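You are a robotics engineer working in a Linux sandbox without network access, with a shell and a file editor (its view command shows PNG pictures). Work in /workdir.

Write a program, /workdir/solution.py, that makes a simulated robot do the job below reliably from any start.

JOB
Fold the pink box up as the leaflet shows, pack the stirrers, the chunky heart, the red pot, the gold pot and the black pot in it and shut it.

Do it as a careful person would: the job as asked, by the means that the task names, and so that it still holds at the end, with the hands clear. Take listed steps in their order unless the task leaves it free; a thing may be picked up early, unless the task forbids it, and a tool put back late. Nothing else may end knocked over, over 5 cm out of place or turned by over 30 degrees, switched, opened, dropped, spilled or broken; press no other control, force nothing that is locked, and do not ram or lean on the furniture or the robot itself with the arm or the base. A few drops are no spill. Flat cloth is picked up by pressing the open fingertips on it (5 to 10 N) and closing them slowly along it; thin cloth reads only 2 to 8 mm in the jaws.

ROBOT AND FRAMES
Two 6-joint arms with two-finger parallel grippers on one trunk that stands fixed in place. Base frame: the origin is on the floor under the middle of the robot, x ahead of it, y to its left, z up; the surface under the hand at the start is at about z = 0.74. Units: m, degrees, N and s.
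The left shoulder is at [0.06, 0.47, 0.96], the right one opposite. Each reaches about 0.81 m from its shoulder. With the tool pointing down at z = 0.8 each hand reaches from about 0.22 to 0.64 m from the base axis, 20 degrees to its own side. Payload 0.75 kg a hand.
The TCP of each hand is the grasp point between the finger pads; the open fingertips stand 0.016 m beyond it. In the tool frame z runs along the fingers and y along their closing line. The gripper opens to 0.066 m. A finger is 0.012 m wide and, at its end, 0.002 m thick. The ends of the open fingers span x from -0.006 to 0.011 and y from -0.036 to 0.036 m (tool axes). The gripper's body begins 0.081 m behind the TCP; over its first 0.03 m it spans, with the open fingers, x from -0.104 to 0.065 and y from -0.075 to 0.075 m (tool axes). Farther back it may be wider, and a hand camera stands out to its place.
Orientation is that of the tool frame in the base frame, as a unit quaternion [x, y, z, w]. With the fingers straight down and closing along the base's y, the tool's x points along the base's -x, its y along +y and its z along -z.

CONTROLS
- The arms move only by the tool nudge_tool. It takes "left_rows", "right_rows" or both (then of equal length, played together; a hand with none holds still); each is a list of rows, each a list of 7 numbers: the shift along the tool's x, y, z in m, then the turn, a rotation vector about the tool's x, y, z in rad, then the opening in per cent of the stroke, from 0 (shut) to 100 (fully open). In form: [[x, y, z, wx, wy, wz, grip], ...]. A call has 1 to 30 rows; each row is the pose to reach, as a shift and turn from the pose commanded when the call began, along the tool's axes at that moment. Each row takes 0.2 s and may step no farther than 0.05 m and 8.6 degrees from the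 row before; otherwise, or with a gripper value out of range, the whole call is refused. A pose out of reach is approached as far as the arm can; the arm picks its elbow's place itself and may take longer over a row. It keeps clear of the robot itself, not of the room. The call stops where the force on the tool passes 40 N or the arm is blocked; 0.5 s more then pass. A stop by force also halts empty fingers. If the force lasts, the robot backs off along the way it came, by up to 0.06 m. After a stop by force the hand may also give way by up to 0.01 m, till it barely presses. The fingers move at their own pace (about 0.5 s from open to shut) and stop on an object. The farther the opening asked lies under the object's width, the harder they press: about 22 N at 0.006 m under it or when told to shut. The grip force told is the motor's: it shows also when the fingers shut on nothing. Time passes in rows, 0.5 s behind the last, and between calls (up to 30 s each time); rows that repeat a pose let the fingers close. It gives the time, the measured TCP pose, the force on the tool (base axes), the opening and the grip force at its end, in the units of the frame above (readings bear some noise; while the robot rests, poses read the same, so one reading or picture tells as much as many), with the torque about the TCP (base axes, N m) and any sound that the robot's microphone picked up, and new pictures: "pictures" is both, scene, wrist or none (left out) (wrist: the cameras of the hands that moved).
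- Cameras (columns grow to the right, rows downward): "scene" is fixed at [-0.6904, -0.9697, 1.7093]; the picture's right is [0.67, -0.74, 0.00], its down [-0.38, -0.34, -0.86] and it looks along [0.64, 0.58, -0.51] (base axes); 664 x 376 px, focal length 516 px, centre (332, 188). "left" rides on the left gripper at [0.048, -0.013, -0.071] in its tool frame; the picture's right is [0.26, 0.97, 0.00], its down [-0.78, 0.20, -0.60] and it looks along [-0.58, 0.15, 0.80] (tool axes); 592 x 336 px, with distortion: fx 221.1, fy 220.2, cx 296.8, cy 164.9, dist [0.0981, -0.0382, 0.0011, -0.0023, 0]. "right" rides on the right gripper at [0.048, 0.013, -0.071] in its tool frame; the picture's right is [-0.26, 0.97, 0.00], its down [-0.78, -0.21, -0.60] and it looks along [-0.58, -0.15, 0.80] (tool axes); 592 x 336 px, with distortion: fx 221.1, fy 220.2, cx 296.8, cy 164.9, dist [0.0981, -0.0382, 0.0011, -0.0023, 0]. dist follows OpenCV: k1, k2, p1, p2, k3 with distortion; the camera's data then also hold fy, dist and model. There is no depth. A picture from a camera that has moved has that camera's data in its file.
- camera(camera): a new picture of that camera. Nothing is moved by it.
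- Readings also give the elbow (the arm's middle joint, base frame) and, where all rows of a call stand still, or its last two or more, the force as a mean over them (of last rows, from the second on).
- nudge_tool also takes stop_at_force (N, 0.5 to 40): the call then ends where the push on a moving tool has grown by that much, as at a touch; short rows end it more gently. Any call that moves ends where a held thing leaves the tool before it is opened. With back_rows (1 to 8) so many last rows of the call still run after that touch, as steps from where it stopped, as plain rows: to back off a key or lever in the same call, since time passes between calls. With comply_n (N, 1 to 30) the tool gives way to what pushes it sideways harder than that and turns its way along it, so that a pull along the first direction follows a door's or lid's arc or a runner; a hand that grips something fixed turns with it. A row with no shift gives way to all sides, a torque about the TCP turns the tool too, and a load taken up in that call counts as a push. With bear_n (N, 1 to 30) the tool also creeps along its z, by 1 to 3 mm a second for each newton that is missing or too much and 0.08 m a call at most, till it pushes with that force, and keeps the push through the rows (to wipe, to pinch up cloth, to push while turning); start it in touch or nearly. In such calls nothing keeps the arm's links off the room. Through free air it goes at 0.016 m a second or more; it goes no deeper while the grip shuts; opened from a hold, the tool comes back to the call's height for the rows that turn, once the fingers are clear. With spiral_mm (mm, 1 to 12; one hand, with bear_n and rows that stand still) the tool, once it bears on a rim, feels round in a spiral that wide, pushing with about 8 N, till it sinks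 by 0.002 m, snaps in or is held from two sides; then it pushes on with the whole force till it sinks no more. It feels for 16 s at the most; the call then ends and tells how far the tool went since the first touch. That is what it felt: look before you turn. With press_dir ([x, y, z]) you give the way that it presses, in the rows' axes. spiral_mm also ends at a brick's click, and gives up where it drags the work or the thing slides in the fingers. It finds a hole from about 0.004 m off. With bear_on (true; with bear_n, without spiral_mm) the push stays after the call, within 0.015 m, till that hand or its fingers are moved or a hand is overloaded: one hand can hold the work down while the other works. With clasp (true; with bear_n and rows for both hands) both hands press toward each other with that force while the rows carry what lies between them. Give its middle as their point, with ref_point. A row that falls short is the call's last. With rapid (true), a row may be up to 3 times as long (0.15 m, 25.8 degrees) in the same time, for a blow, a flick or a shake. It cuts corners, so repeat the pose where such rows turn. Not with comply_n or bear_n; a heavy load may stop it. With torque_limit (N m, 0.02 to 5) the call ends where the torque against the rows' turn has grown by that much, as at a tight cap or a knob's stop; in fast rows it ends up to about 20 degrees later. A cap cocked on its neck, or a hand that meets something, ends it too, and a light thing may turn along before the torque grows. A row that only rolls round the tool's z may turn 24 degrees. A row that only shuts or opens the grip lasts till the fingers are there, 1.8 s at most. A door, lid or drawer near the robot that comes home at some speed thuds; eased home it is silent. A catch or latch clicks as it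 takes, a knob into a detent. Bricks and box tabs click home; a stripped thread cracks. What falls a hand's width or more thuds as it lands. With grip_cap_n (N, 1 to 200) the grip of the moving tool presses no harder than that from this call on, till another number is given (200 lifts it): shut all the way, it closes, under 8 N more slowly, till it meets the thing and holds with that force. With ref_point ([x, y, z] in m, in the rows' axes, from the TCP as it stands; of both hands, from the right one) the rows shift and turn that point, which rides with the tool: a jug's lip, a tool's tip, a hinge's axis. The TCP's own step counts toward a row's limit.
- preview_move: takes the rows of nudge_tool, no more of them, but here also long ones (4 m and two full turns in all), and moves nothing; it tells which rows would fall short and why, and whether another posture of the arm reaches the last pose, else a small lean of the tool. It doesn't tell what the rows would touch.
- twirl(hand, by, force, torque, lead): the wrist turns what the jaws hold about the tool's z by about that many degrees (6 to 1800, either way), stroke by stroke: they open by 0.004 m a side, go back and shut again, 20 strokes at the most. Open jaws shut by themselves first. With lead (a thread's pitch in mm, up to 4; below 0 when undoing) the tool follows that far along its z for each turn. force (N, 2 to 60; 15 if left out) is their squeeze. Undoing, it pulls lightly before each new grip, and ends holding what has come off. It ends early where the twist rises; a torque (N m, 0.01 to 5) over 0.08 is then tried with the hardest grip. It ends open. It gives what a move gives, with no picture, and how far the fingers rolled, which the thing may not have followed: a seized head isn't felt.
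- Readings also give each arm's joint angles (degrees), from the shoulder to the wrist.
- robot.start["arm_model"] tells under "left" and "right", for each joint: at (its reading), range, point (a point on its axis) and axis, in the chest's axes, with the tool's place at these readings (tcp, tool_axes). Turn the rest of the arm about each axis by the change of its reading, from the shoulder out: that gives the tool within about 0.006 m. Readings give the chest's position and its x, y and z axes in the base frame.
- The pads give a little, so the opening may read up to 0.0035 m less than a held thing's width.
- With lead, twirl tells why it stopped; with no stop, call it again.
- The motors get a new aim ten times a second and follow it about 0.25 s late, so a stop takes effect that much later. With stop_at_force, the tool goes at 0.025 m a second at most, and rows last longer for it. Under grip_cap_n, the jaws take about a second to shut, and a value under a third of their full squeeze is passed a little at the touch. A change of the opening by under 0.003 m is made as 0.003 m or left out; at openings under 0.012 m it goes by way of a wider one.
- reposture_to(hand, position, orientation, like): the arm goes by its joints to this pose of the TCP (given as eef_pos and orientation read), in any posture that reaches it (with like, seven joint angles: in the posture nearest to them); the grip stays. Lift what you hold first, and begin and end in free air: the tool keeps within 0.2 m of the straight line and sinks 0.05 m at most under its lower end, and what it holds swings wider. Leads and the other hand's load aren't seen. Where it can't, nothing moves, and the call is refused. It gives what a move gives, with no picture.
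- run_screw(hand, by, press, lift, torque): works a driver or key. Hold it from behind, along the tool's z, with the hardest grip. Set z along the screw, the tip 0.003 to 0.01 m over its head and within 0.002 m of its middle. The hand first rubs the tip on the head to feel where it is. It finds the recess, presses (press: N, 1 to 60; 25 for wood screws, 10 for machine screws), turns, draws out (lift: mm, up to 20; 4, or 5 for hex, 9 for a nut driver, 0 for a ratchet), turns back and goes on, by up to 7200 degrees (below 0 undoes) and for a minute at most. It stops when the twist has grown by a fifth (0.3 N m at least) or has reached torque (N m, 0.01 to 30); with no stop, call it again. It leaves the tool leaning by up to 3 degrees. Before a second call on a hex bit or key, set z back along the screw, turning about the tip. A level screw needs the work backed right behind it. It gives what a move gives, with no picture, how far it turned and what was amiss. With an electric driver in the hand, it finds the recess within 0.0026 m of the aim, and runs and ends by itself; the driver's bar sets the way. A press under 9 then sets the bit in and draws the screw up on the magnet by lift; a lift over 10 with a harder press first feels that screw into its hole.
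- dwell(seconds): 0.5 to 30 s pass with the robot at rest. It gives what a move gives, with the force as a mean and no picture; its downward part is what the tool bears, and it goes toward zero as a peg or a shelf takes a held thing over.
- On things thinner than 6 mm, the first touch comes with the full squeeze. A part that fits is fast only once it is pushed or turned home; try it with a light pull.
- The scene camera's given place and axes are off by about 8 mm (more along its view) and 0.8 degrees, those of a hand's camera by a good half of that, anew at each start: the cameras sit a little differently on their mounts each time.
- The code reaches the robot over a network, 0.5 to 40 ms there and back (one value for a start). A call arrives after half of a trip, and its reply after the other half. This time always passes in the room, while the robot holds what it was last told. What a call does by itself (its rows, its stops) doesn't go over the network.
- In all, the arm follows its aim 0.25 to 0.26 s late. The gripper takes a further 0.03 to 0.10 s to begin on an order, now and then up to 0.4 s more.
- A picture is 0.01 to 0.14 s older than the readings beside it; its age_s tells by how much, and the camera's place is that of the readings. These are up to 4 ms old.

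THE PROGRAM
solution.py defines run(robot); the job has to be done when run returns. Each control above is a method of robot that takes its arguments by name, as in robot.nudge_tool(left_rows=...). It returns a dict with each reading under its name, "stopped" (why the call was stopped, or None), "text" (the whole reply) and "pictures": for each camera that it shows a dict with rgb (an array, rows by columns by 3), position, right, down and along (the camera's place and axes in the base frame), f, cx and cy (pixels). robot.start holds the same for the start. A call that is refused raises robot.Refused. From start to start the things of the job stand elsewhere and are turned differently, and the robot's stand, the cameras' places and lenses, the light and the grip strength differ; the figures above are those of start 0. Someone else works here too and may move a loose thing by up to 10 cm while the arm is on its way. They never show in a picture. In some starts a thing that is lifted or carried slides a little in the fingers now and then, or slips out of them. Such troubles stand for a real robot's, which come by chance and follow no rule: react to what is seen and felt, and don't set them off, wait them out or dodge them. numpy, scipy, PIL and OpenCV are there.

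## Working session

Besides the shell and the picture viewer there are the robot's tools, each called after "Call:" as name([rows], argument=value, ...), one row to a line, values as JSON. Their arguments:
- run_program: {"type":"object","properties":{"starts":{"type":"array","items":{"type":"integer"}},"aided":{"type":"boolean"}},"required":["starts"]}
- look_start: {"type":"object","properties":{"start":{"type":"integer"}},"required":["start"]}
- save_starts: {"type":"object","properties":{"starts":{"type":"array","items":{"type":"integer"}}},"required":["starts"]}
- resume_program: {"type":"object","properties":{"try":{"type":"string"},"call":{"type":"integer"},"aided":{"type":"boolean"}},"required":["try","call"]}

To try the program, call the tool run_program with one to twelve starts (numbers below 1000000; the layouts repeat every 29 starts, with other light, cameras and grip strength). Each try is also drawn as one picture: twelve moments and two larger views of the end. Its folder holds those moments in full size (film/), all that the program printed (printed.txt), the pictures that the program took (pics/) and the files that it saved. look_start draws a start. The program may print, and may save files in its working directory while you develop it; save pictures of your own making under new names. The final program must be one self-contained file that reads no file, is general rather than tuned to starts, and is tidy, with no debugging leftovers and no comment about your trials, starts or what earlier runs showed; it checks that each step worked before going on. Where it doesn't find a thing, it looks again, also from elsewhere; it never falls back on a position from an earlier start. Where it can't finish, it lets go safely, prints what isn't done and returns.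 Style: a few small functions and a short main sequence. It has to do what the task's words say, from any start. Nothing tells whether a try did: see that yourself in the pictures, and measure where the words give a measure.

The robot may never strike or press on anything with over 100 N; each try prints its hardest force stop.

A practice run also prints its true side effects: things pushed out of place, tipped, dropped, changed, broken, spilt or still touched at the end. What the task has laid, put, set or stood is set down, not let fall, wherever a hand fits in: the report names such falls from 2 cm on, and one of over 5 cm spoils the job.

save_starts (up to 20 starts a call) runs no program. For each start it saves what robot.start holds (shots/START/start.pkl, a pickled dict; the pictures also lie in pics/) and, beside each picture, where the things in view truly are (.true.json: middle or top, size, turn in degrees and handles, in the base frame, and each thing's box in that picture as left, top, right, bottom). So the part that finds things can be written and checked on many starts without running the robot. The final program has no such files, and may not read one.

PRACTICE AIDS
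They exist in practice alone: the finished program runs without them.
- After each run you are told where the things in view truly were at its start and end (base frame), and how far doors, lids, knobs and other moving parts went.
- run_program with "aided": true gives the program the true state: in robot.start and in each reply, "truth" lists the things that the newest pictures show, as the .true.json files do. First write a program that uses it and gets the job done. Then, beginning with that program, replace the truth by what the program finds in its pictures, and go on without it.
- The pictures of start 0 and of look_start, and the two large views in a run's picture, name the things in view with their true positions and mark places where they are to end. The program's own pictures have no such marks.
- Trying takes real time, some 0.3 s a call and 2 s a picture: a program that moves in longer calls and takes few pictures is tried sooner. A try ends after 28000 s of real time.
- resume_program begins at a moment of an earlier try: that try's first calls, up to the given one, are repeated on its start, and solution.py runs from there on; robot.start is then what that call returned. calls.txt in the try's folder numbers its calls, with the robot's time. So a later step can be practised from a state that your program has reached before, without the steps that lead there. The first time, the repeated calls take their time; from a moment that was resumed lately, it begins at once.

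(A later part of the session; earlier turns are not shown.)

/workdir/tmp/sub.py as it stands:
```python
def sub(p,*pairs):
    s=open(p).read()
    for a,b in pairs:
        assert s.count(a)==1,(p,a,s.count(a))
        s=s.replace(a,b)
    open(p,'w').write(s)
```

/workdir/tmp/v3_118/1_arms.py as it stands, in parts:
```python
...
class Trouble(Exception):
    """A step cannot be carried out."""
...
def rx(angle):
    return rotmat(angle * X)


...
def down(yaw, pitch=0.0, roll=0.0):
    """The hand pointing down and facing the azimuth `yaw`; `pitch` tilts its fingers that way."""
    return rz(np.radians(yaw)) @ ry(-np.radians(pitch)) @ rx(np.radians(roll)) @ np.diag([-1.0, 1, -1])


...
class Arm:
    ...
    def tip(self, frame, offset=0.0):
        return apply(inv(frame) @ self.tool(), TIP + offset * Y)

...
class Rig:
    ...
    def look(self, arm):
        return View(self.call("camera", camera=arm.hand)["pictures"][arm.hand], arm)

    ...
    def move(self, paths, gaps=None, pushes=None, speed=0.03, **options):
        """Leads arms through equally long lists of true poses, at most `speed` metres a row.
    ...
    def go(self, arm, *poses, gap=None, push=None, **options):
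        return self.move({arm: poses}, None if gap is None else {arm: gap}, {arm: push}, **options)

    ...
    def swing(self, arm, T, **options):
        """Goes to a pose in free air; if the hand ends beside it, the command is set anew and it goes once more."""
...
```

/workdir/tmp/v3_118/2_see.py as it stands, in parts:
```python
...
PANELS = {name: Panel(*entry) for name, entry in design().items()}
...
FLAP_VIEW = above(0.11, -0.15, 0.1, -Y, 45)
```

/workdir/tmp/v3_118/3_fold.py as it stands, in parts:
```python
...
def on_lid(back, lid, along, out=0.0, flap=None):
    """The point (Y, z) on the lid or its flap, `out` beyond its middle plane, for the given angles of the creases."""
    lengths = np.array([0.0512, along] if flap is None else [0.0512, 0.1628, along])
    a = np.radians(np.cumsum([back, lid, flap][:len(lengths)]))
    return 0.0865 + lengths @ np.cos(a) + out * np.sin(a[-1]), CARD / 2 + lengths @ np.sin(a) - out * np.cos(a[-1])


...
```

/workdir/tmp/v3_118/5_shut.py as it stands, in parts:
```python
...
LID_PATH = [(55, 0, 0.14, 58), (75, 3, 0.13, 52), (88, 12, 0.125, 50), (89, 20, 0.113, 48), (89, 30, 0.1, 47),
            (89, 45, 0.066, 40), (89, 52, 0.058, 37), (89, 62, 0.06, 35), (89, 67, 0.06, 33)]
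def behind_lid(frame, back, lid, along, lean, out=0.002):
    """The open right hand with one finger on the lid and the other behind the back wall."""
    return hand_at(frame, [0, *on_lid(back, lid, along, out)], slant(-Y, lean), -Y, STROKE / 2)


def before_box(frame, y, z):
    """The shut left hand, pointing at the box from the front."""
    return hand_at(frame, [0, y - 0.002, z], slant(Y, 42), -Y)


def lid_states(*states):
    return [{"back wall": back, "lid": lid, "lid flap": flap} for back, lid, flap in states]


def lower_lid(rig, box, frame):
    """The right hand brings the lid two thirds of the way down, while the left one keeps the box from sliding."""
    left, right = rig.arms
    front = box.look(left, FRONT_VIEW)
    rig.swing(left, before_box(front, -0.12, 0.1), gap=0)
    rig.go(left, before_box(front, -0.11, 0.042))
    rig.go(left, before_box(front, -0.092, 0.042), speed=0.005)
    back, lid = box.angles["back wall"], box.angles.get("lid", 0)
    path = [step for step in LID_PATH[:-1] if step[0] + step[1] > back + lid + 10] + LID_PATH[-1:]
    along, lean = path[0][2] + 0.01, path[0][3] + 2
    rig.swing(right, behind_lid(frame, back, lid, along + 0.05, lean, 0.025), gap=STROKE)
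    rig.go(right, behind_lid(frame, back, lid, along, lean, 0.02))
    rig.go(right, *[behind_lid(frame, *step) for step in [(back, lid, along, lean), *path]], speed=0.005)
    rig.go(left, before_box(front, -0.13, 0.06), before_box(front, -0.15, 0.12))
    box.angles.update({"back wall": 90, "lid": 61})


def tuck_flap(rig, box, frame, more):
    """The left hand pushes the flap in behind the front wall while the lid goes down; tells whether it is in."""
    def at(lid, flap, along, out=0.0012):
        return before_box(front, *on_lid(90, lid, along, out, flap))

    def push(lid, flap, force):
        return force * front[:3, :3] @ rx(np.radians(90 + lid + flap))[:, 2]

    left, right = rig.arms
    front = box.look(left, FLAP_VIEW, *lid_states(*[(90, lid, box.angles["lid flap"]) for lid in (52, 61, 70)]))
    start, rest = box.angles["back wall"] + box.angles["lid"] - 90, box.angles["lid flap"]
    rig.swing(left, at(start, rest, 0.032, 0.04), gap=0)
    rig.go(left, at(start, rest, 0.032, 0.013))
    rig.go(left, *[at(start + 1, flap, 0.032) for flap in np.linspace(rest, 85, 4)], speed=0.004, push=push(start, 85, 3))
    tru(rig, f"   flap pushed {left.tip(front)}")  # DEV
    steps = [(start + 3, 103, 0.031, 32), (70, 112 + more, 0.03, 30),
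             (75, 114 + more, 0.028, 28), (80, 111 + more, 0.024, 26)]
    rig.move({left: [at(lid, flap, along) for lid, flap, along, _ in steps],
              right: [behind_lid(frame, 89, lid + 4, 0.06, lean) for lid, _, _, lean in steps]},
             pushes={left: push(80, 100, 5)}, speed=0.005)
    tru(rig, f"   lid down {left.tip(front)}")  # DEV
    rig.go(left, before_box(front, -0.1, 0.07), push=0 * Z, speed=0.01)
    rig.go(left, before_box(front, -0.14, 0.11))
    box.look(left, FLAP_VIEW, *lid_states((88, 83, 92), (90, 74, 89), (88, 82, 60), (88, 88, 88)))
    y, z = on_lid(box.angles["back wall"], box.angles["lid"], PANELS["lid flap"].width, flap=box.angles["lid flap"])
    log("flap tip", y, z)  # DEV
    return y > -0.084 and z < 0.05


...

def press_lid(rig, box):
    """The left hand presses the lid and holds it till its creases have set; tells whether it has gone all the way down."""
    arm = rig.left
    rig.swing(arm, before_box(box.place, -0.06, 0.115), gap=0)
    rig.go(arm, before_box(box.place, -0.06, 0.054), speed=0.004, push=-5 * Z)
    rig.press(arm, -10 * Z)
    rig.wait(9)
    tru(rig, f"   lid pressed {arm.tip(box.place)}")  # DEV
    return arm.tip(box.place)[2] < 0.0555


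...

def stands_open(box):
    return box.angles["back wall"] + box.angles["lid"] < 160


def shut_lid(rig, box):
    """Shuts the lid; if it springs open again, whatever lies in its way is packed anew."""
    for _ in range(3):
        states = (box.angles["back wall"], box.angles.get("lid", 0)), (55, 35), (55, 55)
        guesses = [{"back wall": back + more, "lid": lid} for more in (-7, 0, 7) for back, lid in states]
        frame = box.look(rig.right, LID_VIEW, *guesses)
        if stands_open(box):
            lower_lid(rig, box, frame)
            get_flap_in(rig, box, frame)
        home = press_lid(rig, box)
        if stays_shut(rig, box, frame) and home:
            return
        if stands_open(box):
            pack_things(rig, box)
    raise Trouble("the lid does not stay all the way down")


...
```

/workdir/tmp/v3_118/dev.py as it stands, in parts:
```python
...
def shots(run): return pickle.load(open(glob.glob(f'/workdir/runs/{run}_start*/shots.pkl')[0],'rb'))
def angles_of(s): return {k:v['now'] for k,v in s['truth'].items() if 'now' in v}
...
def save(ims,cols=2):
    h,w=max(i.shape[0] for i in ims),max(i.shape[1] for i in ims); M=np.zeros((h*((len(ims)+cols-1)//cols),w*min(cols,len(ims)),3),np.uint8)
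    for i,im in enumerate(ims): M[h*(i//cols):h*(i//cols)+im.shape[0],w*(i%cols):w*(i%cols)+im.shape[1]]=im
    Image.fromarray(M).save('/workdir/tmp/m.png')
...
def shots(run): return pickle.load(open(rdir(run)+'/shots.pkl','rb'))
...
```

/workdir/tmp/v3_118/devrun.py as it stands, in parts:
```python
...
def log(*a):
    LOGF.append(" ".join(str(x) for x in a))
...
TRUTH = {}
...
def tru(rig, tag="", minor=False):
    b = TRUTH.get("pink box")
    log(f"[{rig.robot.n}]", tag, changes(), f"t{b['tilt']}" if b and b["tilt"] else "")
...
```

```bash
cd /workdir && cat > tmp/v206.py <<'E'
exec(open('/workdir/v3/dev.py').read())
S=shots('119s206')
for i in (93,95,96,97,98,100,101):
    t=S[i]['truth']; print(i,{''.join(w[0] for w in k.split()):round(v,1) for k,v in angles_of(S[i]).items() if 'ear' not in k}, t['lid flap']['centre'], t['wall top']['centre'])
ims=[cv2.resize(S[i]['pic']['rgb'][::-1,::-1][60:300,130:460],None,fx=1.7,fy=1.7,interpolation=cv2.INTER_CUBIC) for i in (95,96,97,98)]
save(ims,2)
E
python3 tmp/v206.py; grep -h "lid down\|flap tip" runs/119*/log.txt runs/117*/log.txt | cut -c1-75 | sed 's/^\[[0-9]*\] *//' | paste - - | sed 's/\(\.[0-9]\{4\}\)[0-9]*/\1/g' | head -30
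```

```text
93 {'rs': 89.4, 'fw': 89.4, 'bw': 34.3, 'wt': 91.5, 'iw': 87.7, 'rlw': 93.4, 'ls': 89.3, 'l': -1.1, 'llw': 96.3, 'lf': 52.7} [0.37, -0.331, 0.881] [0.372, 0.019, 0.792]
95 {'rs': 89.4, 'fw': 89.4, 'bw': 90.5, 'wt': 88.7, 'iw': 90.5, 'rlw': 93.4, 'ls': 89.3, 'l': 61.6, 'llw': 96.3, 'lf': 52.3} [0.372, 0.015, 0.86] [0.372, 0.022, 0.793]
96 {'rs': 89.4, 'fw': 89.4, 'bw': 90.5, 'wt': 88.7, 'iw': 90.5, 'rlw': 92.8, 'ls': 89.3, 'l': 74.6, 'llw': 95.7, 'lf': 94.6} [0.375, 0.011, 0.814] [0.375, 0.02, 0.793]
97 {'rs': 89.3, 'fw': 89.4, 'bw': 86.2, 'wt': 88.7, 'iw': 90.5, 'rlw': 92.8, 'ls': 89.3, 'l': 79.2, 'llw': 95.7, 'lf': 94.6} [0.375, 0.011, 0.814] [0.375, 0.02, 0.793]
98 {'rs': 89.3, 'fw': 89.4, 'bw': 90.5, 'wt': 88.7, 'iw': 90.5, 'rlw': 92.8, 'ls': 89.3, 'l': 74.6, 'llw': 95.7, 'lf': 94.6} [0.375, 0.012, 0.814] [0.375, 0.02, 0.793]
100 {'rs': 89.3, 'fw': 89.4, 'bw': 90.5, 'wt': 88.6, 'iw': 90.6, 'rlw': 92.8, 'ls': 89.3, 'l': 74.6, 'llw': 95.7, 'lf': 94.6} [0.378, 0.011, 0.814] [0.378, 0.02, 0.793]
101 {'rs': 89.3, 'fw': 89.4, 'bw': 86.2, 'wt': 88.6, 'iw': 90.6, 'rlw': 92.8, 'ls': 89.3, 'l': 79.2, 'llw': 95.7, 'lf': 89.3} [0.376, 0.014, 0.813] [0.376, 0.025, 0.793]
lid down [-0.0026 -0.0717  0.0601] BW=87 L=80 LF=104 	flap tip -0.0762 0.0425
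lid down [-0.0002 -0.0715  0.0596] BW=87 L=83 LF=97 	flap tip -0.0758 0.0368
lid down [-0.0014 -0.0743  0.0557] BW=87 L=86 LF=96 	flap tip -0.0730 0.0274
lid down [-0.0021 -0.0708  0.0602] BW=87 L=82 LF=104 	flap tip -0.0751 0.0387
lid down [-0.0025 -0.0723  0.061 ] BW=87 L=84 LF=92 	flap tip -0.0751 0.0354
lid down [-0.0007 -0.0711  0.06  ] BW=88 L=80 LF=102 	flap tip -0.0745 0.0400
lid down [-0.0064 -0.0755  0.0619] L=74 LF=91 	flap tip -0.1036 0.0480
lid down [-0.005  -0.0727  0.0598] L=85 LF=94 	flap tip -0.0729 0.0306
lid down [-0.0012 -0.0704  0.0602] BW=87 L=79 LF=106 	flap tip -0.0761 0.0446
lid down [-0.0012 -0.0711  0.06  ] BW=86 L=81 LF=98 	flap tip -0.0758 0.0413
lid down [ 0.0006 -0.0707  0.0598] BW=87 L=80 LF=102 	flap tip -0.0789 0.0409
lid down [-0.0048 -0.0733  0.0629] L=75 LF=96 	flap tip -0.0783 0.0513
lid down [-0.0056 -0.072   0.0619] BW=90 L=75 LF=95 	flap tip -0.0783 0.0513
lid down [-0.0068 -0.0698  0.0633] BW=90 L=75 LF=96 	flap tip -0.0791 0.0513
lid down [-0.0031 -0.072   0.0594] BW=88 L=82 LF=104 	flap tip -0.0758 0.0359
lid down [-0.0021 -0.0717  0.0599] BW=86 L=81 LF=99 	flap tip -0.0755 0.0395
lid down [-0.0014 -0.0721  0.0592] BW=87 L=82 LF=102 	flap tip -0.0749 0.0364
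lid down [-0.0021 -0.0715  0.0597] BW=87 L=82 LF=103 	flap tip -0.0754 0.0384
lid down [-0.0013 -0.0729  0.0595] BW=87 L=83 LF=101 	flap tip -0.0747 0.0333
lid down [-0.0026 -0.0714  0.0618] BW=87 L=83 LF=92 	flap tip -0.0762 0.0384
lid down [-0.0019 -0.0714  0.0595] L=81 LF=107 	flap tip -0.0765 0.0405
lid down [-0.0009 -0.0701  0.0595] BW=88 L=78 LF=104 	flap tip -0.0763 0.0448
lid down [-0.003  -0.0716  0.0599] L=82 LF=101 	flap tip -0.0753 0.0386
lid down [-0.0038 -0.073   0.06  ] BW=87 L=82 LF=102 	flap tip -0.0757 0.0368
lid down [-0.0011 -0.0706  0.0594] L=80 LF=104 	flap tip -0.0748 0.0424
```

View /workdir/tmp/m.png

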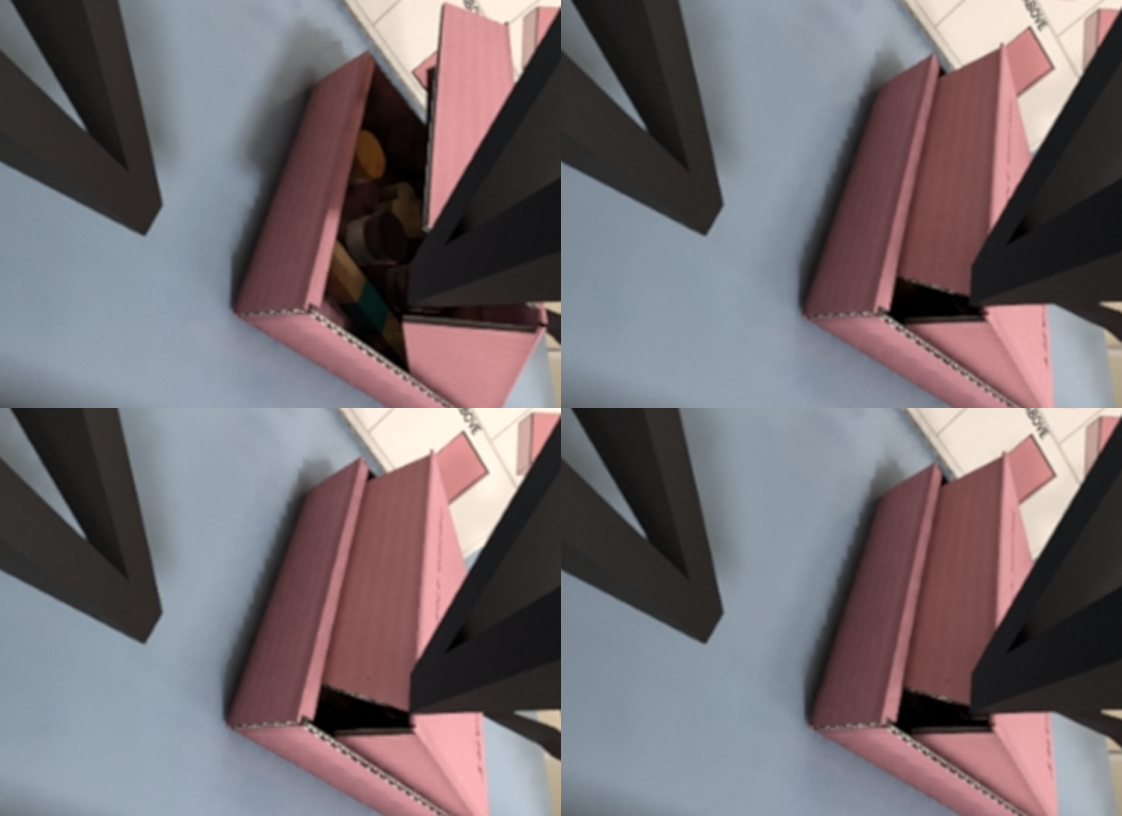

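```bash
cd /workdir && python3 - <<'E'
s=open('v3/5_shut.py').read()
a=s.index('def tuck_flap'); b=s.index('def press_lid')
s=s[:a]+'''def tuck_flap(rig, box, frame, front, more):
    """The left hand pushes the flap round till it hangs behind the front wall, and then both hands bring the lid down."""
    def at(lid, flap, along, out=0.0012):
        return before_box(front, *on_lid(90, max(lid, start), along, out, flap))

    def push(lid, flap, force):
        return force * front[:3, :3] @ rx(np.radians(90 + lid + flap))[:, 2]

    left, right = rig.arms
    start, rest = lid_slope(box) - 90, box.angles["lid flap"]
    rig.swing(left, at(start, rest, 0.032, 0.04), gap=0)
    rig.go(left, at(start, rest, 0.032, 0.013))
    rig.go(left, *[at(start + 1, flap, 0.032) for flap in np.linspace(rest, 85, 4)], speed=0.004, push=push(start, 85, 3))
    tru(rig, f"   flap pushed {left.tip(front)}")  # DEV
    for steps in ([(66, 103, 0.031, 32), (69, 120 + more, 0.029, 30)], [(75, 121 + more, 0.028, 28), (80, 115, 0.024, 26)]):
        rig.move({left: [at(lid, flap, along) for lid, flap, along, _ in steps],
                  right: [behind_lid(frame, 89, lid + 4, 0.06, lean) for lid, _, _, lean in steps]},
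                 pushes={left: push(80, 100, 6)}, speed=0.005)
        tru(rig, f"   lid down {left.tip(front)} {[round(TRUTH[k]['now']) for k in ('back wall', 'lid', 'lid flap')]} {TRUTH['wall top']['centre']}")  # DEV
    rig.go(left, before_box(front, -0.1, 0.07), push=0 * Z, speed=0.01)
    rig.go(left, before_box(front, -0.14, 0.11))


def flap_is_in(box):
    y, z = on_lid(box.angles["back wall"], box.angles["lid"], PANELS["lid flap"].width, flap=box.angles["lid flap"])
    log("flap tip", round(y, 4), round(z, 4))  # DEV
    return y > -0.084 and z < 0.049


def get_flap_in(rig, box, frame):
    """Tucks the flap in; where it lands on the front wall, the lid is let up and the flap bent further."""
    high = lid_states(*[(90, lid, min(box.angles["lid flap"], 62)) for lid in (52, 61, 70)])
    low = lid_states((88, 83, 92), (90, 74, 89), (87, 79, 95), (88, 82, 60), (88, 88, 88))
    for more in (0, 4, 8, 8):
        front = box.look(rig.left, FLAP_VIEW, *high, *low)
        if not flap_is_in(box):
            tuck_flap(rig, box, frame, front, more)
            box.look(rig.left, FLAP_VIEW, *low)
        if flap_is_in(box):
            return
        rig.go(rig.right, behind_lid(frame, *LID_PATH[-1]), speed=0.004)
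    raise Trouble("the lid's flap does not go in")


'''+s[b:]
open('v3/5_shut.py','w').write(s)
import sys; sys.path.insert(0,'tmp')
from sub import sub
sub('v3/5_shut.py',
('''def stands_open(box):
    return box.angles["back wall"] + box.angles["lid"] < 160


''',''),
('''def lower_lid(rig''','''def lid_slope(box):
    """How far the lid has come round from lying flat behind the box; shut, it is level at 180 degrees."""
    return box.angles["back wall"] + box.angles["lid"]


def lower_lid(rig'''),
('''        if stands_open(box):
            lower_lid''','''        if lid_slope(box) < 172:
            lower_lid'''),
('''        if stands_open(box):
            pack_things''','''        if lid_slope(box) < 120:
            pack_things'''))
E
./b3.sh - 119s206 shut_lid; grep "SNAP shut" runs/119_start20[26]/log.txt
```

```text
runs/119_start202/log.txt:== SNAP shut_lid 731
runs/119_start206/log.txt:== SNAP shut_lid 722== SNAP shut_lid 722
```

```bash
cd /workdir && cat v3/5_shut.py && diff v3/5_shut.py tmp/v3_118/5_shut.py | head -5; cat b3.sh; ls runs | tail -20
```

```text
# -------------------------------------------------------------------------------------------------- shutting the lid

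# the back wall's and the lid's angle, how far up the lid the right hand pushes, and the hand's lean
LID_PATH = [(55, 0, 0.14, 58), (75, 3, 0.13, 52), (88, 12, 0.125, 50), (89, 20, 0.113, 48), (89, 30, 0.1, 47),
            (89, 45, 0.066, 40), (89, 52, 0.058, 37), (89, 62, 0.06, 35), (89, 67, 0.06, 33)]


def behind_lid(frame, back, lid, along, lean, out=0.002):
    """The open right hand with one finger on the lid and the other behind the back wall."""
    return hand_at(frame, [0, *on_lid(back, lid, along, out)], slant(-Y, lean), -Y, STROKE / 2)


def before_box(frame, y, z):
    """The shut left hand, pointing at the box from the front."""
    return hand_at(frame, [0, y - 0.002, z], slant(Y, 42), -Y)


def lid_states(*states):
    return [{"back wall": back, "lid": lid, "lid flap": flap} for back, lid, flap in states]


def lid_slope(box):
    """How far the lid has come round from lying flat behind the box; shut, it is level at 180 degrees."""
    return box.angles["back wall"] + box.angles["lid"]


def lower_lid(rig, box, frame):
    """The right hand brings the lid two thirds of the way down, while the left one keeps the box from sliding."""
    left, right = rig.arms
    front = box.look(left, FRONT_VIEW)
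    rig.swing(left, before_box(front, -0.12, 0.1), gap=0)
    rig.go(left, before_box(front, -0.11, 0.042))
    rig.go(left, before_box(front, -0.092, 0.042), speed=0.005)
    back, lid = box.angles["back wall"], box.angles.get("lid", 0)
    path = [step for step in LID_PATH[:-1] if step[0] + step[1] > back + lid + 10] + LID_PATH[-1:]
    along, lean = path[0][2] + 0.01, path[0][3] + 2
    rig.swing(right, behind_lid(frame, back, lid, along + 0.05, lean, 0.025), gap=STROKE)
    rig.go(right, behind_lid(frame, back, lid, along, lean, 0.02))
    rig.go(right, *[behind_lid(frame, *step) for step in [(back, lid, along, lean), *path]], speed=0.005)
    rig.go(left, before_box(front, -0.13, 0.06), before_box(front, -0.15, 0.12))
    box.angles.update({"back wall": 90, "lid": 61})


def tuck_flap(rig, box, frame, front, more):
    """The left hand pushes the flap round till it hangs behind the front wall, and then both hands bring the lid down."""
    def at(lid, flap, along, out=0.0012):
        return before_box(front, *on_lid(90, max(lid, start), along, out, flap))

    def push(lid, flap, force):
        return force * front[:3, :3] @ rx(np.radians(90 + lid + flap))[:, 2]

    left, right = rig.arms
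    start, rest = lid_slope(box) - 90, box.angles["lid flap"]
    rig.swing(left, at(start, rest, 0.032, 0.04), gap=0)
    rig.go(left, at(start, rest, 0.032, 0.013))
    rig.go(left, *[at(start + 1, flap, 0.032) for flap in np.linspace(rest, 85, 4)], speed=0.004, push=push(start, 85, 3))
    tru(rig, f"   flap pushed {left.tip(front)}")  # DEV
    for steps in ([(66, 103, 0.031, 32), (69, 120 + more, 0.029, 30)], [(75, 121 + more, 0.028, 28), (80, 115, 0.024, 26)]):
        rig.move({left: [at(lid, flap, along) for lid, flap, along, _ in steps],
                  right: [behind_lid(frame, 89, lid + 4, 0.06, lean) for lid, _, _, lean in steps]},
                 pushes={left: push(80, 100, 6)}, speed=0.005)
        tru(rig, f"   lid down {left.tip(front)} {[round(TRUTH[k]['now']) for k in ('back wall', 'lid', 'lid flap')]} {TRUTH['wall top']['centre']}")  # DEV
    rig.go(left, before_box(front, -0.1, 0.07), push=0 * Z, speed=0.01)
    rig.go(left, before_box(front, -0.14, 0.11))


def flap_is_in(box):
    y, z = on_lid(box.angles["back wall"], box.angles["lid"], PANELS["lid flap"].width, flap=box.angles["lid flap"])
    log("flap tip", round(y, 4), round(z, 4))  # DEV
    return y > -0.084 and z < 0.049


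def get_flap_in(rig, box, frame):
    """Tucks the flap in; where it lands on the front wall, the lid is let up and the flap bent further."""
    high = lid_states(*[(90, lid, min(box.angles["lid flap"], 62)) for lid in (52, 61, 70)])
    low = lid_states((88, 83, 92), (90, 74, 89), (87, 79, 95), (88, 82, 60), (88, 88, 88))
    for more in (0, 4, 8, 8):
        front = box.look(rig.left, FLAP_VIEW, *high, *low)
        if not flap_is_in(box):
            tuck_flap(rig, box, frame, front, more)
            box.look(rig.left, FLAP_VIEW, *low)
        if flap_is_in(box):
            return
        rig.go(rig.right, behind_lid(frame, *LID_PATH[-1]), speed=0.004)
    raise Trouble("the lid's flap does not go in")


def press_lid(rig, box):
    """The left hand presses the lid and holds it till its creases have set; tells whether it has gone all the way down."""
    arm = rig.left
    rig.swing(arm, before_box(box.place, -0.06, 0.115), gap=0)
    rig.go(arm, before_box(box.place, -0.06, 0.054), speed=0.004, push=-5 * Z)
    rig.press(arm, -10 * Z)
    rig.wait(9)
    tru(rig, f"   lid pressed {arm.tip(box.place)}")  # DEV
    return arm.tip(box.place)[2] < 0.0555


def stays_shut(rig, box, frame):
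    """Takes the hands off the lid, the one behind it last, and tells whether it is still down."""
    left, right = rig.arms
    unpin(rig, left)
    rig.go(right, *[raised(shifted(right.aim, back * frame[:3, 1]), up) for back, up in ((0.006, 0.006), (0.02, 0.16))])
    rig.park(right)
    box.look(left, FLAP_VIEW, *lid_states((88, 94, 85), (88, 83, 92), (88, 70, 65), (88, 55, 60), (52, 53, 60)))
    rig.park(left)
    return min(box.angles["back wall"], 90) + box.angles["lid"] > 176


def shut_lid(rig, box):
    """Shuts the lid; if it springs open again, whatever lies in its way is packed anew."""
    for _ in range(3):
        states = (box.angles["back wall"], box.angles.get("lid", 0)), (55, 35), (55, 55)
        guesses = [{"back wall": back + more, "lid": lid} for more in (-7, 0, 7) for back, lid in states]
        frame = box.look(rig.right, LID_VIEW, *guesses)
        if lid_slope(box) < 172:
            lower_lid(rig, box, frame)
            get_flap_in(rig, box, frame)
        home = press_lid(rig, box)
        if stays_shut(rig, box, frame) and home:
            return
        if lid_slope(box) < 120:
            pack_things(rig, box)
    raise Trouble("the lid does not stay all the way down")


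# ----------------------------------------------------------------------------------------------------------- the job

STEPS = [raise_sides, fold_ears, raise_front, roll_inner_wall, raise_back, crease_lid, pack_things, shut_lid]


def let_go(rig):
    """Sets down what is carried, opens the fingers and takes both hands away."""
    rig.regain(rig.arms)
    for arm in rig.arms[::-1]:
        with suppress(Trouble, rig.robot.Refused):
            if arm.squeeze > 5 and arm.gap > 0.015 and arm.aim[2, 3] > TABLE + CARRY:
                rig.go(arm, raised(arm.aim, TABLE + 0.02 - arm.aim[2, 3]), speed=0.005, stop_at_force=15)
            rig.go(arm, arm.aim, arm.aim, gap=min(STROKE, arm.gap + 0.012), push=0 * Z)
            rig.park(arm)


def carry_out(step, rig, box):
    """Does a step; after trouble it begins once more with free hands."""
    try:
        step(rig, box)
    except (Trouble, rig.robot.Refused):
        log("RETRY", traceback.format_exc()[-300:])  # DEV
        let_go(rig)
        step(rig, box)


def run(robot):
    rig, todo = Rig(robot), list(STEPS)
    try:
        box = Box(rig, calibrate(rig))
        while todo:
            carry_out(todo[0], rig, box)
            todo.pop(0)
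    except Exception as trouble:
        let_go(rig)
        print(f"Stopped: {trouble}. Not done:", ", ".join(step.__name__.replace("_", " ") for step in todo))
22,26d21
< def lid_slope(box):
<     """How far the lid has come round from lying flat behind the box; shut, it is level at 180 degrees."""
<     return box.angles["back wall"] + box.angles["lid"]
< 
#!/bin/bash
# usage: b3.sh final | [EXP=file] b3.sh [until-step|-] [RUN(078s20) step]
cd /workdir
if [ "$1" = final ]; then cat v3/[1-5]_*.py | grep -v '# DEV$' > solution.py; python3 -m py_compile solution.py; cp solution.py tmp/final_$(date +%d%H%M).py; exit; fi
R=""; if [ -n "$2" ]; then R=/workdir/runs/${2/s/_start}; fi
{ cat v3/[1-5]_*.py v3/devrun.py; [ -n "$EXP" ] && cat v3/$EXP.py; echo "UNTIL='$1'"; if [ -n "$R" ]; then echo "RESUME='$R/state_$3.pkl'"; grep "SNAP $3" $R/log.txt >&2; else echo "RESUME=None"; fi; } > solution.py
python3 -m py_compile solution.py
118_start188
118_start189
118_start190
118_start191
118_start192
118_start193
118_start194
118_start195
119_start196
119_start197
119_start198
119_start199
119_start200
119_start201
119_start202
119_start203
119_start204
119_start205
119_start206
119_start207
```

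```bash
cd /workdir && ./b3.sh - 119s206 shut_lid; diff v3/5_shut.py tmp/v3_118/5_shut.py
```

```text
22,26d21
< def lid_slope(box):
<     """How far the lid has come round from lying flat behind the box; shut, it is level at 180 degrees."""
<     return box.angles["back wall"] + box.angles["lid"]
< 
< 
44,45c39,40
< def tuck_flap(rig, box, frame, front, more):
<     """The left hand pushes the flap round till it hangs behind the front wall, and then both hands bring the lid down."""
---
> def tuck_flap(rig, box, frame, more):
>     """The left hand pushes the flap in behind the front wall while the lid goes down; tells whether it is in."""
47c42
<         return before_box(front, *on_lid(90, max(lid, start), along, out, flap))
---
>         return before_box(front, *on_lid(90, lid, along, out, flap))
53c48,49
<     start, rest = lid_slope(box) - 90, box.angles["lid flap"]
---
>     front = box.look(left, FLAP_VIEW, *lid_states(*[(90, lid, box.angles["lid flap"]) for lid in (52, 61, 70)]))
>     start, rest = box.angles["back wall"] + box.angles["lid"] - 90, box.angles["lid flap"]
58,62c54,59
<     for steps in ([(66, 103, 0.031, 32), (69, 120 + more, 0.029, 30)], [(75, 121 + more, 0.028, 28), (80, 115, 0.024, 26)]):
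<         rig.move({left: [at(lid, flap, along) for lid, flap, along, _ in steps],
<                   right: [behind_lid(frame, 89, lid + 4, 0.06, lean) for lid, _, _, lean in steps]},
<                  pushes={left: push(80, 100, 6)}, speed=0.005)
<         tru(rig, f"   lid down {left.tip(front)} {[round(TRUTH[k]['now']) for k in ('back wall', 'lid', 'lid flap')]} {TRUTH['wall top']['centre']}")  # DEV
---
>     steps = [(start + 3, 103, 0.031, 32), (70, 112 + more, 0.03, 30),
>              (75, 114 + more, 0.028, 28), (80, 111 + more, 0.024, 26)]
>     rig.move({left: [at(lid, flap, along) for lid, flap, along, _ in steps],
>               right: [behind_lid(frame, 89, lid + 4, 0.06, lean) for lid, _, _, lean in steps]},
>              pushes={left: push(80, 100, 5)}, speed=0.005)
>     tru(rig, f"   lid down {left.tip(front)}")  # DEV
65,67c62
< 
< 
< def flap_is_in(box):
---
>     box.look(left, FLAP_VIEW, *lid_states((88, 83, 92), (90, 74, 89), (88, 82, 60), (88, 88, 88)))
69,70c64,65
<     log("flap tip", round(y, 4), round(z, 4))  # DEV
<     return y > -0.084 and z < 0.049
---
>     log("flap tip", y, z)  # DEV
>     return y > -0.084 and z < 0.05
75,82c70,71
<     high = lid_states(*[(90, lid, min(box.angles["lid flap"], 62)) for lid in (52, 61, 70)])
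<     low = lid_states((88, 83, 92), (90, 74, 89), (87, 79, 95), (88, 82, 60), (88, 88, 88))
<     for more in (0, 4, 8, 8):
<         front = box.look(rig.left, FLAP_VIEW, *high, *low)
<         if not flap_is_in(box):
<             tuck_flap(rig, box, frame, front, more)
<             box.look(rig.left, FLAP_VIEW, *low)
<         if flap_is_in(box):
---
>     for more in (0, 6, 12):
>         if tuck_flap(rig, box, frame, more):
84a74
>         box.angles["lid flap"] = 60
109a100,103
> def stands_open(box):
>     return box.angles["back wall"] + box.angles["lid"] < 160
> 
> 
116c110
<         if lid_slope(box) < 172:
---
>         if stands_open(box):
122c116
<         if lid_slope(box) < 120:
---
>         if stands_open(box):== SNAP shut_lid 722
```

Call:
resume_program(try="119_start206", call=722, aided=true)

```text
start 206: the program ran to its end; ended at 1493 s after 38 calls; force stops 0; side effects: none; picture: runs/120_start206/film.png
truly, at the start (base frame, m): pink box middle [0.4, -0.047, 0.741], turned 162.0 degrees; stirrers middle [0.488, 0.292, 0.748], turned -86.0 degrees; pink box inside top [0.4, -0.048, 0.743], turned 162.0 degrees; chunky heart middle [0.306, 0.36, 0.749], turned -64.0 degrees; red pot middle [0.431, 0.301, 0.755], turned -57.0 degrees; gold pot middle [0.351, 0.206, 0.755], turned 49.0 degrees; black pot middle [0.558, 0.278, 0.755], turned 60.0 degrees; pink box right side middle [0.284, -0.01, 0.741], turned to 0.0 degrees (shut 90.0, open 0.0); pink box right front ear middle [0.318, 0.097, 0.741], turned to -0.0 degrees (shut 90.0, open 0.0); pink box right back ear middle [0.25, -0.116, 0.741], turned to 0.0 degrees (shut 90.0, open 0.0); pink box front wall middle [0.434, 0.06, 0.741], turned to -0.0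 degrees (shut 90.0, open 0.0); pink box back wall middle [0.366, -0.154, 0.741], turned to -0.0 degrees (shut 90.0, open 0.0); pink box wall top middle [0.443, 0.088, 0.741], turned to -0.0 degrees (shut 90.0, open 0.0); pink box inner wall middle [0.451, 0.115, 0.741], turned to -0.0 degrees (shut 90.0, open 0.0); pink box right lid wing middle [0.226, -0.225, 0.741], turned to 0.0 degrees (shut 90.0, open 0.0); pink box left side middle [0.517, -0.084, 0.741], turned to 0.0 degrees (shut 90.0, open 0.0)
truly, at the end (base frame, m): pink box back wall middle [0.371, -0.15, 0.767], turned to 87.7 degrees (shut 90.0, open 0.0); pink box lid middle [0.372, -0.069, 0.789], turned to 94.6 degrees (shut 90.0, open 0.0); pink box wall top middle [0.373, 0.021, 0.793], turned to 89.3 degrees (shut 90.0, open 0.0); pink box right lid wing middle [0.281, -0.066, 0.769], turned to 92.6 degrees (shut 90.0, open 0.0); pink box right side middle [0.275, -0.062, 0.767], turned to 89.7 degrees (shut 90.0, open 0.0); pink box front wall middle [0.373, 0.024, 0.767], turned to 89.5 degrees (shut 90.0, open 0.0); pink box inner wall middle [0.373, 0.018, 0.767], turned to 90.8 degrees (shut 90.0, open 0.0); pink box left side middle [0.469, -0.063, 0.767], turned to 89.7 degrees (shut 90.0, open 0.0)
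truly, parts that move: pink box right side turns from 90 (shut) to 0 (open) degrees: 0 at the start, 0 to 131.5 on the way, 89.7 at the end; pink box right front ear turns from 90 (shut) to 0 (open) degrees: -0 at the start, -0.5 to 148.1 on the way, 89.6 at the end; pink box right back ear turns from 90 (shut) to 0 (open) degrees: 0 at the start, -0.5 to 148.1 on the way, 89.5 at the end; pink box front wall turns from 90 (shut) to 0 (open) degrees: -0 at the start, -1.7 to 90.7 on the way, 89.5 at the end; pink box back wall turns from 90 (shut) to 0 (open) degrees: -0 at the start, -0.4 to 90.5 on the way, 87.7 at the end; pink box wall top turns from 90 (shut) to 0 (open) degrees: -0 at the start, -0.4 to 92.2 on the way, 89.3 at the end; pink box inner wall turns from 90 (shut) to 0 (open) degrees: -0 at the start, -1.2 to 110.2 on the way, 90.8 at the end; pink box right lid wing turns from 90 (shut) to 0 (open) degrees: 0 at the start, 0 to 156.1 on the way, 92.6 at the end
ended
```

```bash
cd /workdir && tail -40 runs/120_start206/log.txt | cut -c1-260; ./b3.sh - 119s202 shut_lid
```

```text
== SNAP shut_lid 724
[726] #0r 0.84 [375 -69 179] [ 3 -5 -1] BW:34/34 L:-1/-1
[728] #1l 0.83 [375 -67 180] [ 3 -3  0] 
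[739] #2l 0.75 [376 -63 179] [ 5 -1  0] LBE:83/90 BW:91/90 LF:53/52 L:61/62
flap tip -0.0974 0.1108
[742]    flap pushed [-0.001  -0.0792  0.1002] IW=90 L=66 LF=78 
[743]    lid down [-0.0073 -0.0656  0.0882] [86, 76, 94] [0.373, 0.017, 0.793] BW=86 L=76 LF=94 
[744]    lid down [-0.0045 -0.0706  0.0616] [87, 84, 92] [0.374, 0.017, 0.793] L=84 
[748] #3l 0.77 [377 -65 179] [ 5 -1  0] LBE:83/89 BW:88/87 LF:97/92 L:83/84
flap tip -0.0742 0.035
[752]    lid pressed [ 0.0016 -0.065   0.0488] L=95 LF=84 
[758] #4l 0.80 [376 -65 179] [ 4 -3  0] LBE:83/90 BW:88/88 LF:92/84 L:92/95
== SNAP end 760
real 53 cpu 10== SNAP shut_lid 731
```

Call:
resume_program(try="119_start202", call=731, aided=true)

```text
start 202: the program ran to its end; ended at 1488 s after 38 calls; force stops 0; side effects: none; picture: runs/121_start202/film.png
truly, at the start (base frame, m): pink box middle [0.439, -0.119, 0.741], turned -170.0 degrees; stirrers middle [0.624, 0.24, 0.748], turned -56.0 degrees; pink box inside top [0.439, -0.121, 0.743], turned -170.0 degrees; chunky heart middle [0.537, 0.171, 0.749], turned 75.0 degrees; red pot middle [0.303, 0.234, 0.755], turned -9.0 degrees; gold pot middle [0.391, 0.181, 0.755], turned -136.0 degrees; black pot middle [0.487, 0.267, 0.755], turned -178.0 degrees; pink box right front ear middle [0.3, -0.029, 0.741], turned to -0.0 degrees (shut 90.0, open 0.0); pink box right side middle [0.318, -0.14, 0.741], turned to 0.0 degrees (shut 90.0, open 0.0); pink box inner wall middle [0.41, 0.048, 0.741], turned to -0.0 degrees (shut 90.0, open 0.0); pink box wall top middle [0.415, 0.02, 0.741], turned to -0.0 degrees (shut 90.0, open 0.0); pink box front wall middle [0.42, -0.009, 0.741], turned to -0.0 degrees (shut 90.0, open 0.0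); pink box right back ear middle [0.337, -0.25, 0.741], turned to 0.0 degrees (shut 90.0, open 0.0); pink box left front ear middle [0.54, 0.012, 0.741], turned to -0.0 degrees (shut 90.0, open 0.0); pink box back wall middle [0.457, -0.23, 0.741], turned to -0.0 degrees (shut 90.0, open 0.0); pink box left side middle [0.559, -0.099, 0.741], turned to 0.0 degrees (shut 90.0, open 0.0)
truly, at the end (base frame, m): pink box middle [0.381, -0.071, 0.741], turned -179.0 degrees; pink box back wall middle [0.382, -0.159, 0.767], turned to 87.7 degrees (shut 90.0, open 0.0); pink box lid middle [0.381, -0.078, 0.789], turned to 94.6 degrees (shut 90.0, open 0.0); pink box right lid wing middle [0.29, -0.076, 0.769], turned to 93.7 degrees (shut 90.0, open 0.0); pink box wall top middle [0.38, 0.012, 0.792], turned to 90.8 degrees (shut 90.0, open 0.0); pink box right side middle [0.284, -0.072, 0.767], turned to 89.7 degrees (shut 90.0, open 0.0); pink box front wall middle [0.38, 0.016, 0.767], turned to 89.4 degrees (shut 90.0, open 0.0); pink box inner wall middle [0.38, 0.009, 0.767], turned to 88.4 degrees (shut 90.0, open 0.0); pink box left side middle [0.478, -0.07, 0.767], turned to 89.7 degrees (shut 90.0, open 0.0)
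truly, parts that move: pink box right front ear turns from 90 (shut) to 0 (open) degrees: -0 at the start, -0.6 to 147.6 on the way, 89.6 at the end; pink box right side turns from 90 (shut) to 0 (open) degrees: 0 at the start, 0 to 134.2 on the way, 89.7 at the end; pink box inner wall turns from 90 (shut) to 0 (open) degrees: -0 at the start, -0.7 to 110 on the way, 88.4 at the end; pink box wall top turns from 90 (shut) to 0 (open) degrees: -0 at the start, -0.4 to 94.1 on the way, 90.8 at the end; pink box front wall turns from 90 (shut) to 0 (open) degrees: -0 at the start, -2.1 to 90.7 on the way, 89.4 at the end; pink box right back ear turns from 90 (shut) to 0 (open) degrees: 0 at the start, -0.2 to 147.8 on the way, 89.5 at the end; pink box left front ear turns from 90 (shut) to 0 (open) degrees: -0 at the start, -16 to 147.6 on the way, 89.6 at the end; pink box back wall turns from 90 (shut) to 0 (open) degrees: -0 at the start, -1.3 to 90.5 on the way, 87.7 at the end
ended
```

```bash
cd /workdir && tail -40 runs/121_start202/log.txt | cut -c1-260; echo; for s in 206 202 200 201; do echo == $s; sed -n '/SNAP shut_lid/,$p' runs/119_start$s/log.txt | cut -c1-200 | head -30; done
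```

```text
== SNAP shut_lid 733
[735] #0r 0.83 [374 -72 180] [-8  1  0] BW:33/34 L:0/-1
[737] #1l 0.80 [375 -75 180] [-7 -2  0] 
[748] #2l 0.76 [374 -72 180] [-8 -3  0] LBE:83/90 BW:90/90 LF:57/56 L:63/63
flap tip -0.0964 0.1044
[751]    flap pushed [-0.0004 -0.08    0.0965] BW=86 L=68 LF=79 
[752]    lid down [-0.0076 -0.0671  0.0871] [86, 77, 91] [0.384, 0.007, 0.792] L=77 LF=91 
[753]    lid down [-0.0042 -0.0702  0.0632] [87, 84, 92] [0.383, 0.006, 0.792] L=84 
[757] #3l 0.79 [373 -75 180] [-8 -3  0] LBE:83/89 BW:87/87 LF:94/92 L:84/84
flap tip -0.0754 0.0336
[761]    lid pressed [ 0.002  -0.0662  0.0481] L=95 LF=85 
[767] #4l 0.78 [372 -74 181] [-9 -3  0] LBE:83/90 BW:86/88 LF:92/85 L:94/95
== SNAP end 769
real 55 cpu 7

== 206
== SNAP shut_lid 722
[724] #93r 0.81 [375 -69 180] [ 3 -5  0] BW:34/34 L:-1/-1
[726] #94l 0.83 [375 -67 180] [ 3 -3  0] 
[737] #95l 0.74 [376 -63 180] [ 4 -1  0] LBE:83/90 BW:91/90 LF:53/52 L:61/62
[740]    flap pushed [-0.001  -0.0796  0.1013] LF=78 
[741]    lid down [-0.0048 -0.0733  0.0629] L=75 LF=96 
[745] #96l 0.74 [379 -65 179] [ 5 -1  0] LBE:83/90 BW:91/90 LF:96/95 L:74/75
flap tip -0.07839593041588239 0.05137304968171027
[748] #97l 0.60 [376 -60 179] [ 4 -1  0] LBE:83/89 BW:86/86 LF:68/95 L:71/79
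[751]    flap pushed [ 0.0005 -0.0805  0.0855] LF=89 
[752]    lid down [-0.0056 -0.072   0.0619] BW=90 L=75 LF=95 
[756] #98l 0.71 [379 -65 180] [ 4 -2  0] LBE:83/90 BW:91/90 LF:96/95 L:74/75
flap tip -0.07834193550749441 0.051381844857731195
[759] #99l 0.66 [377 -59 180] [ 4 -1  0] LBE:83/89 BW:86/86 LF:90/95 L:72/79
[762]    flap pushed [ 0.0014 -0.0804  0.0843] LF=89 
[763]    lid down [-0.0068 -0.0698  0.0633] BW=90 L=75 LF=96 
[767] #100l 0.68 [382 -65 180] [ 4 -1  1] LBE:83/90 BW:91/90 LF:95/95 L:75/75
flap tip -0.07913931959086698 0.051367012076549576
RETRY t
    step(rig, box)
    ~~~~^^^^^^^^^^
  File "solution.py", line 1706, in shut_lid
    get_flap_in(rig, box, frame)
    ~~~~~~~~~~~^^^^^^^^^^^^^^^^^
  File "solution.py", line 1669, in get_flap_in
    raise Trouble("the lid's flap does not go in")
<run_path>.Trouble: the lid's flap does not go in

[778] #101r 0.83 [378 -66 180] [ 3 -7  1] LBE:83/89 BW:85/86 LF:60/89 L:81/79
[782]    lid pressed [-0.0046 -0.0495  0.0891] IW=87 WT=92 
== 202
== SNAP shut_lid 731
[733] #92r 0.83 [374 -73 180] [-8  0  0] BW:34/34 L:-0/-1
[735] #93l 0.83 [374 -73 180] [-8  0  0] 
[746] #94l 0.78 [373 -70 180] [-9 -4  0] LBE:83/90 BW:91/90 LF:56/56 L:60/60
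[749]    flap pushed [-0.0007 -0.0782  0.1026] L=64 LF=82 
[750]    lid down [-0.0064 -0.0755  0.0619] L=74 LF=91 
[754] #95l 0.75 [376 -76 180] [-9 -3  0] LBE:83/90 BW:91/90 LF:58/56 L:79/80
flap tip -0.10369945662654709 0.048037097826344265
[757] #96l 0.74 [376 -74 180] [-8 -3  0] LBE:83/89 BW:87/87 LF:59/56 L:69/69
[760]    flap pushed [-0.0001 -0.0825  0.0877] L=72 LF=76 
[761]    lid down [-0.005  -0.0727  0.0598] L=85 LF=94 
[765] #97l 0.78 [376 -75 180] [-8 -3  0] LBE:83/89 BW:88/87 LF:98/92 L:84/85
flap tip -0.0729957363616564 0.03060646624772409
[769]    lid pressed [ 0.0036 -0.0656  0.048 ] L=95 LF=84 
[775] #98l 0.80 [376 -74 180] [-8 -3  0] LBE:83/90 BW:86/88 LF:92/84 L:94/95
== SNAP end 777
real 851 cpu 88
== 200
== SNAP shut_lid 691
[693] #89r 0.82 [376 -70 179] [1 0 0] BW:34/35 L:-1/-1
[695] #90l 0.87 [376 -69 180] [1 1 1] 
[706] #91l 0.80 [376 -66 179] [1 1 0] BW:91/90 LF:52/52 L:61/62
[709]    flap pushed [-0.0001 -0.0794  0.1001] LF=79 
[710]    lid down [-0.0025 -0.0723  0.061 ] BW=87 L=84 LF=92 
[714] #92l 0.81 [376 -67 180] [0 2 1] BW:87/87 LF:95/92 L:83/84
flap tip -0.0751270790158168 0.0354625578620386
[718]    lid pressed [ 0.0008 -0.0661  0.0482] L=94 LF=85 
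[724] #93l 0.84 [376 -66 180] [1 1 1] BW:88/88 LF:92/85 L:92/95
== SNAP end 726
real 799 cpu 84
== 201
== SNAP shut_lid 727
[729] #96r 0.81 [371 -70 180] [-3  0  0] BW:35/35 L:-1/-1
[731] #97l 0.85 [371 -71 180] [-3 -1  0] 
[742] #98l 0.77 [368 -67 180] [-6  3  0] LBE:83/90 BW:92/90 LF:58/58 L:59/61
[745]    flap pushed [-0.0004 -0.0771  0.1024] LF=84 
[746]    lid down [-0.0007 -0.0711  0.06  ] BW=88 L=80 LF=102 
[750] #99l 0.78 [367 -68 180] [-7  2  0] LBE:83/89 BW:89/88 LF:98/93 L:80/81
flap tip -0.07452641271983088 0.04002520428776318
[754]    lid pressed [ 0.0026 -0.0663  0.0472] L=95 LF=85 
[760] #100l 0.79 [368 -65 180] [-6  3  0] LBE:83/90 BW:92/88 LF:85/85 L:95/95
== SNAP end 762
real 827 cpu 87
```

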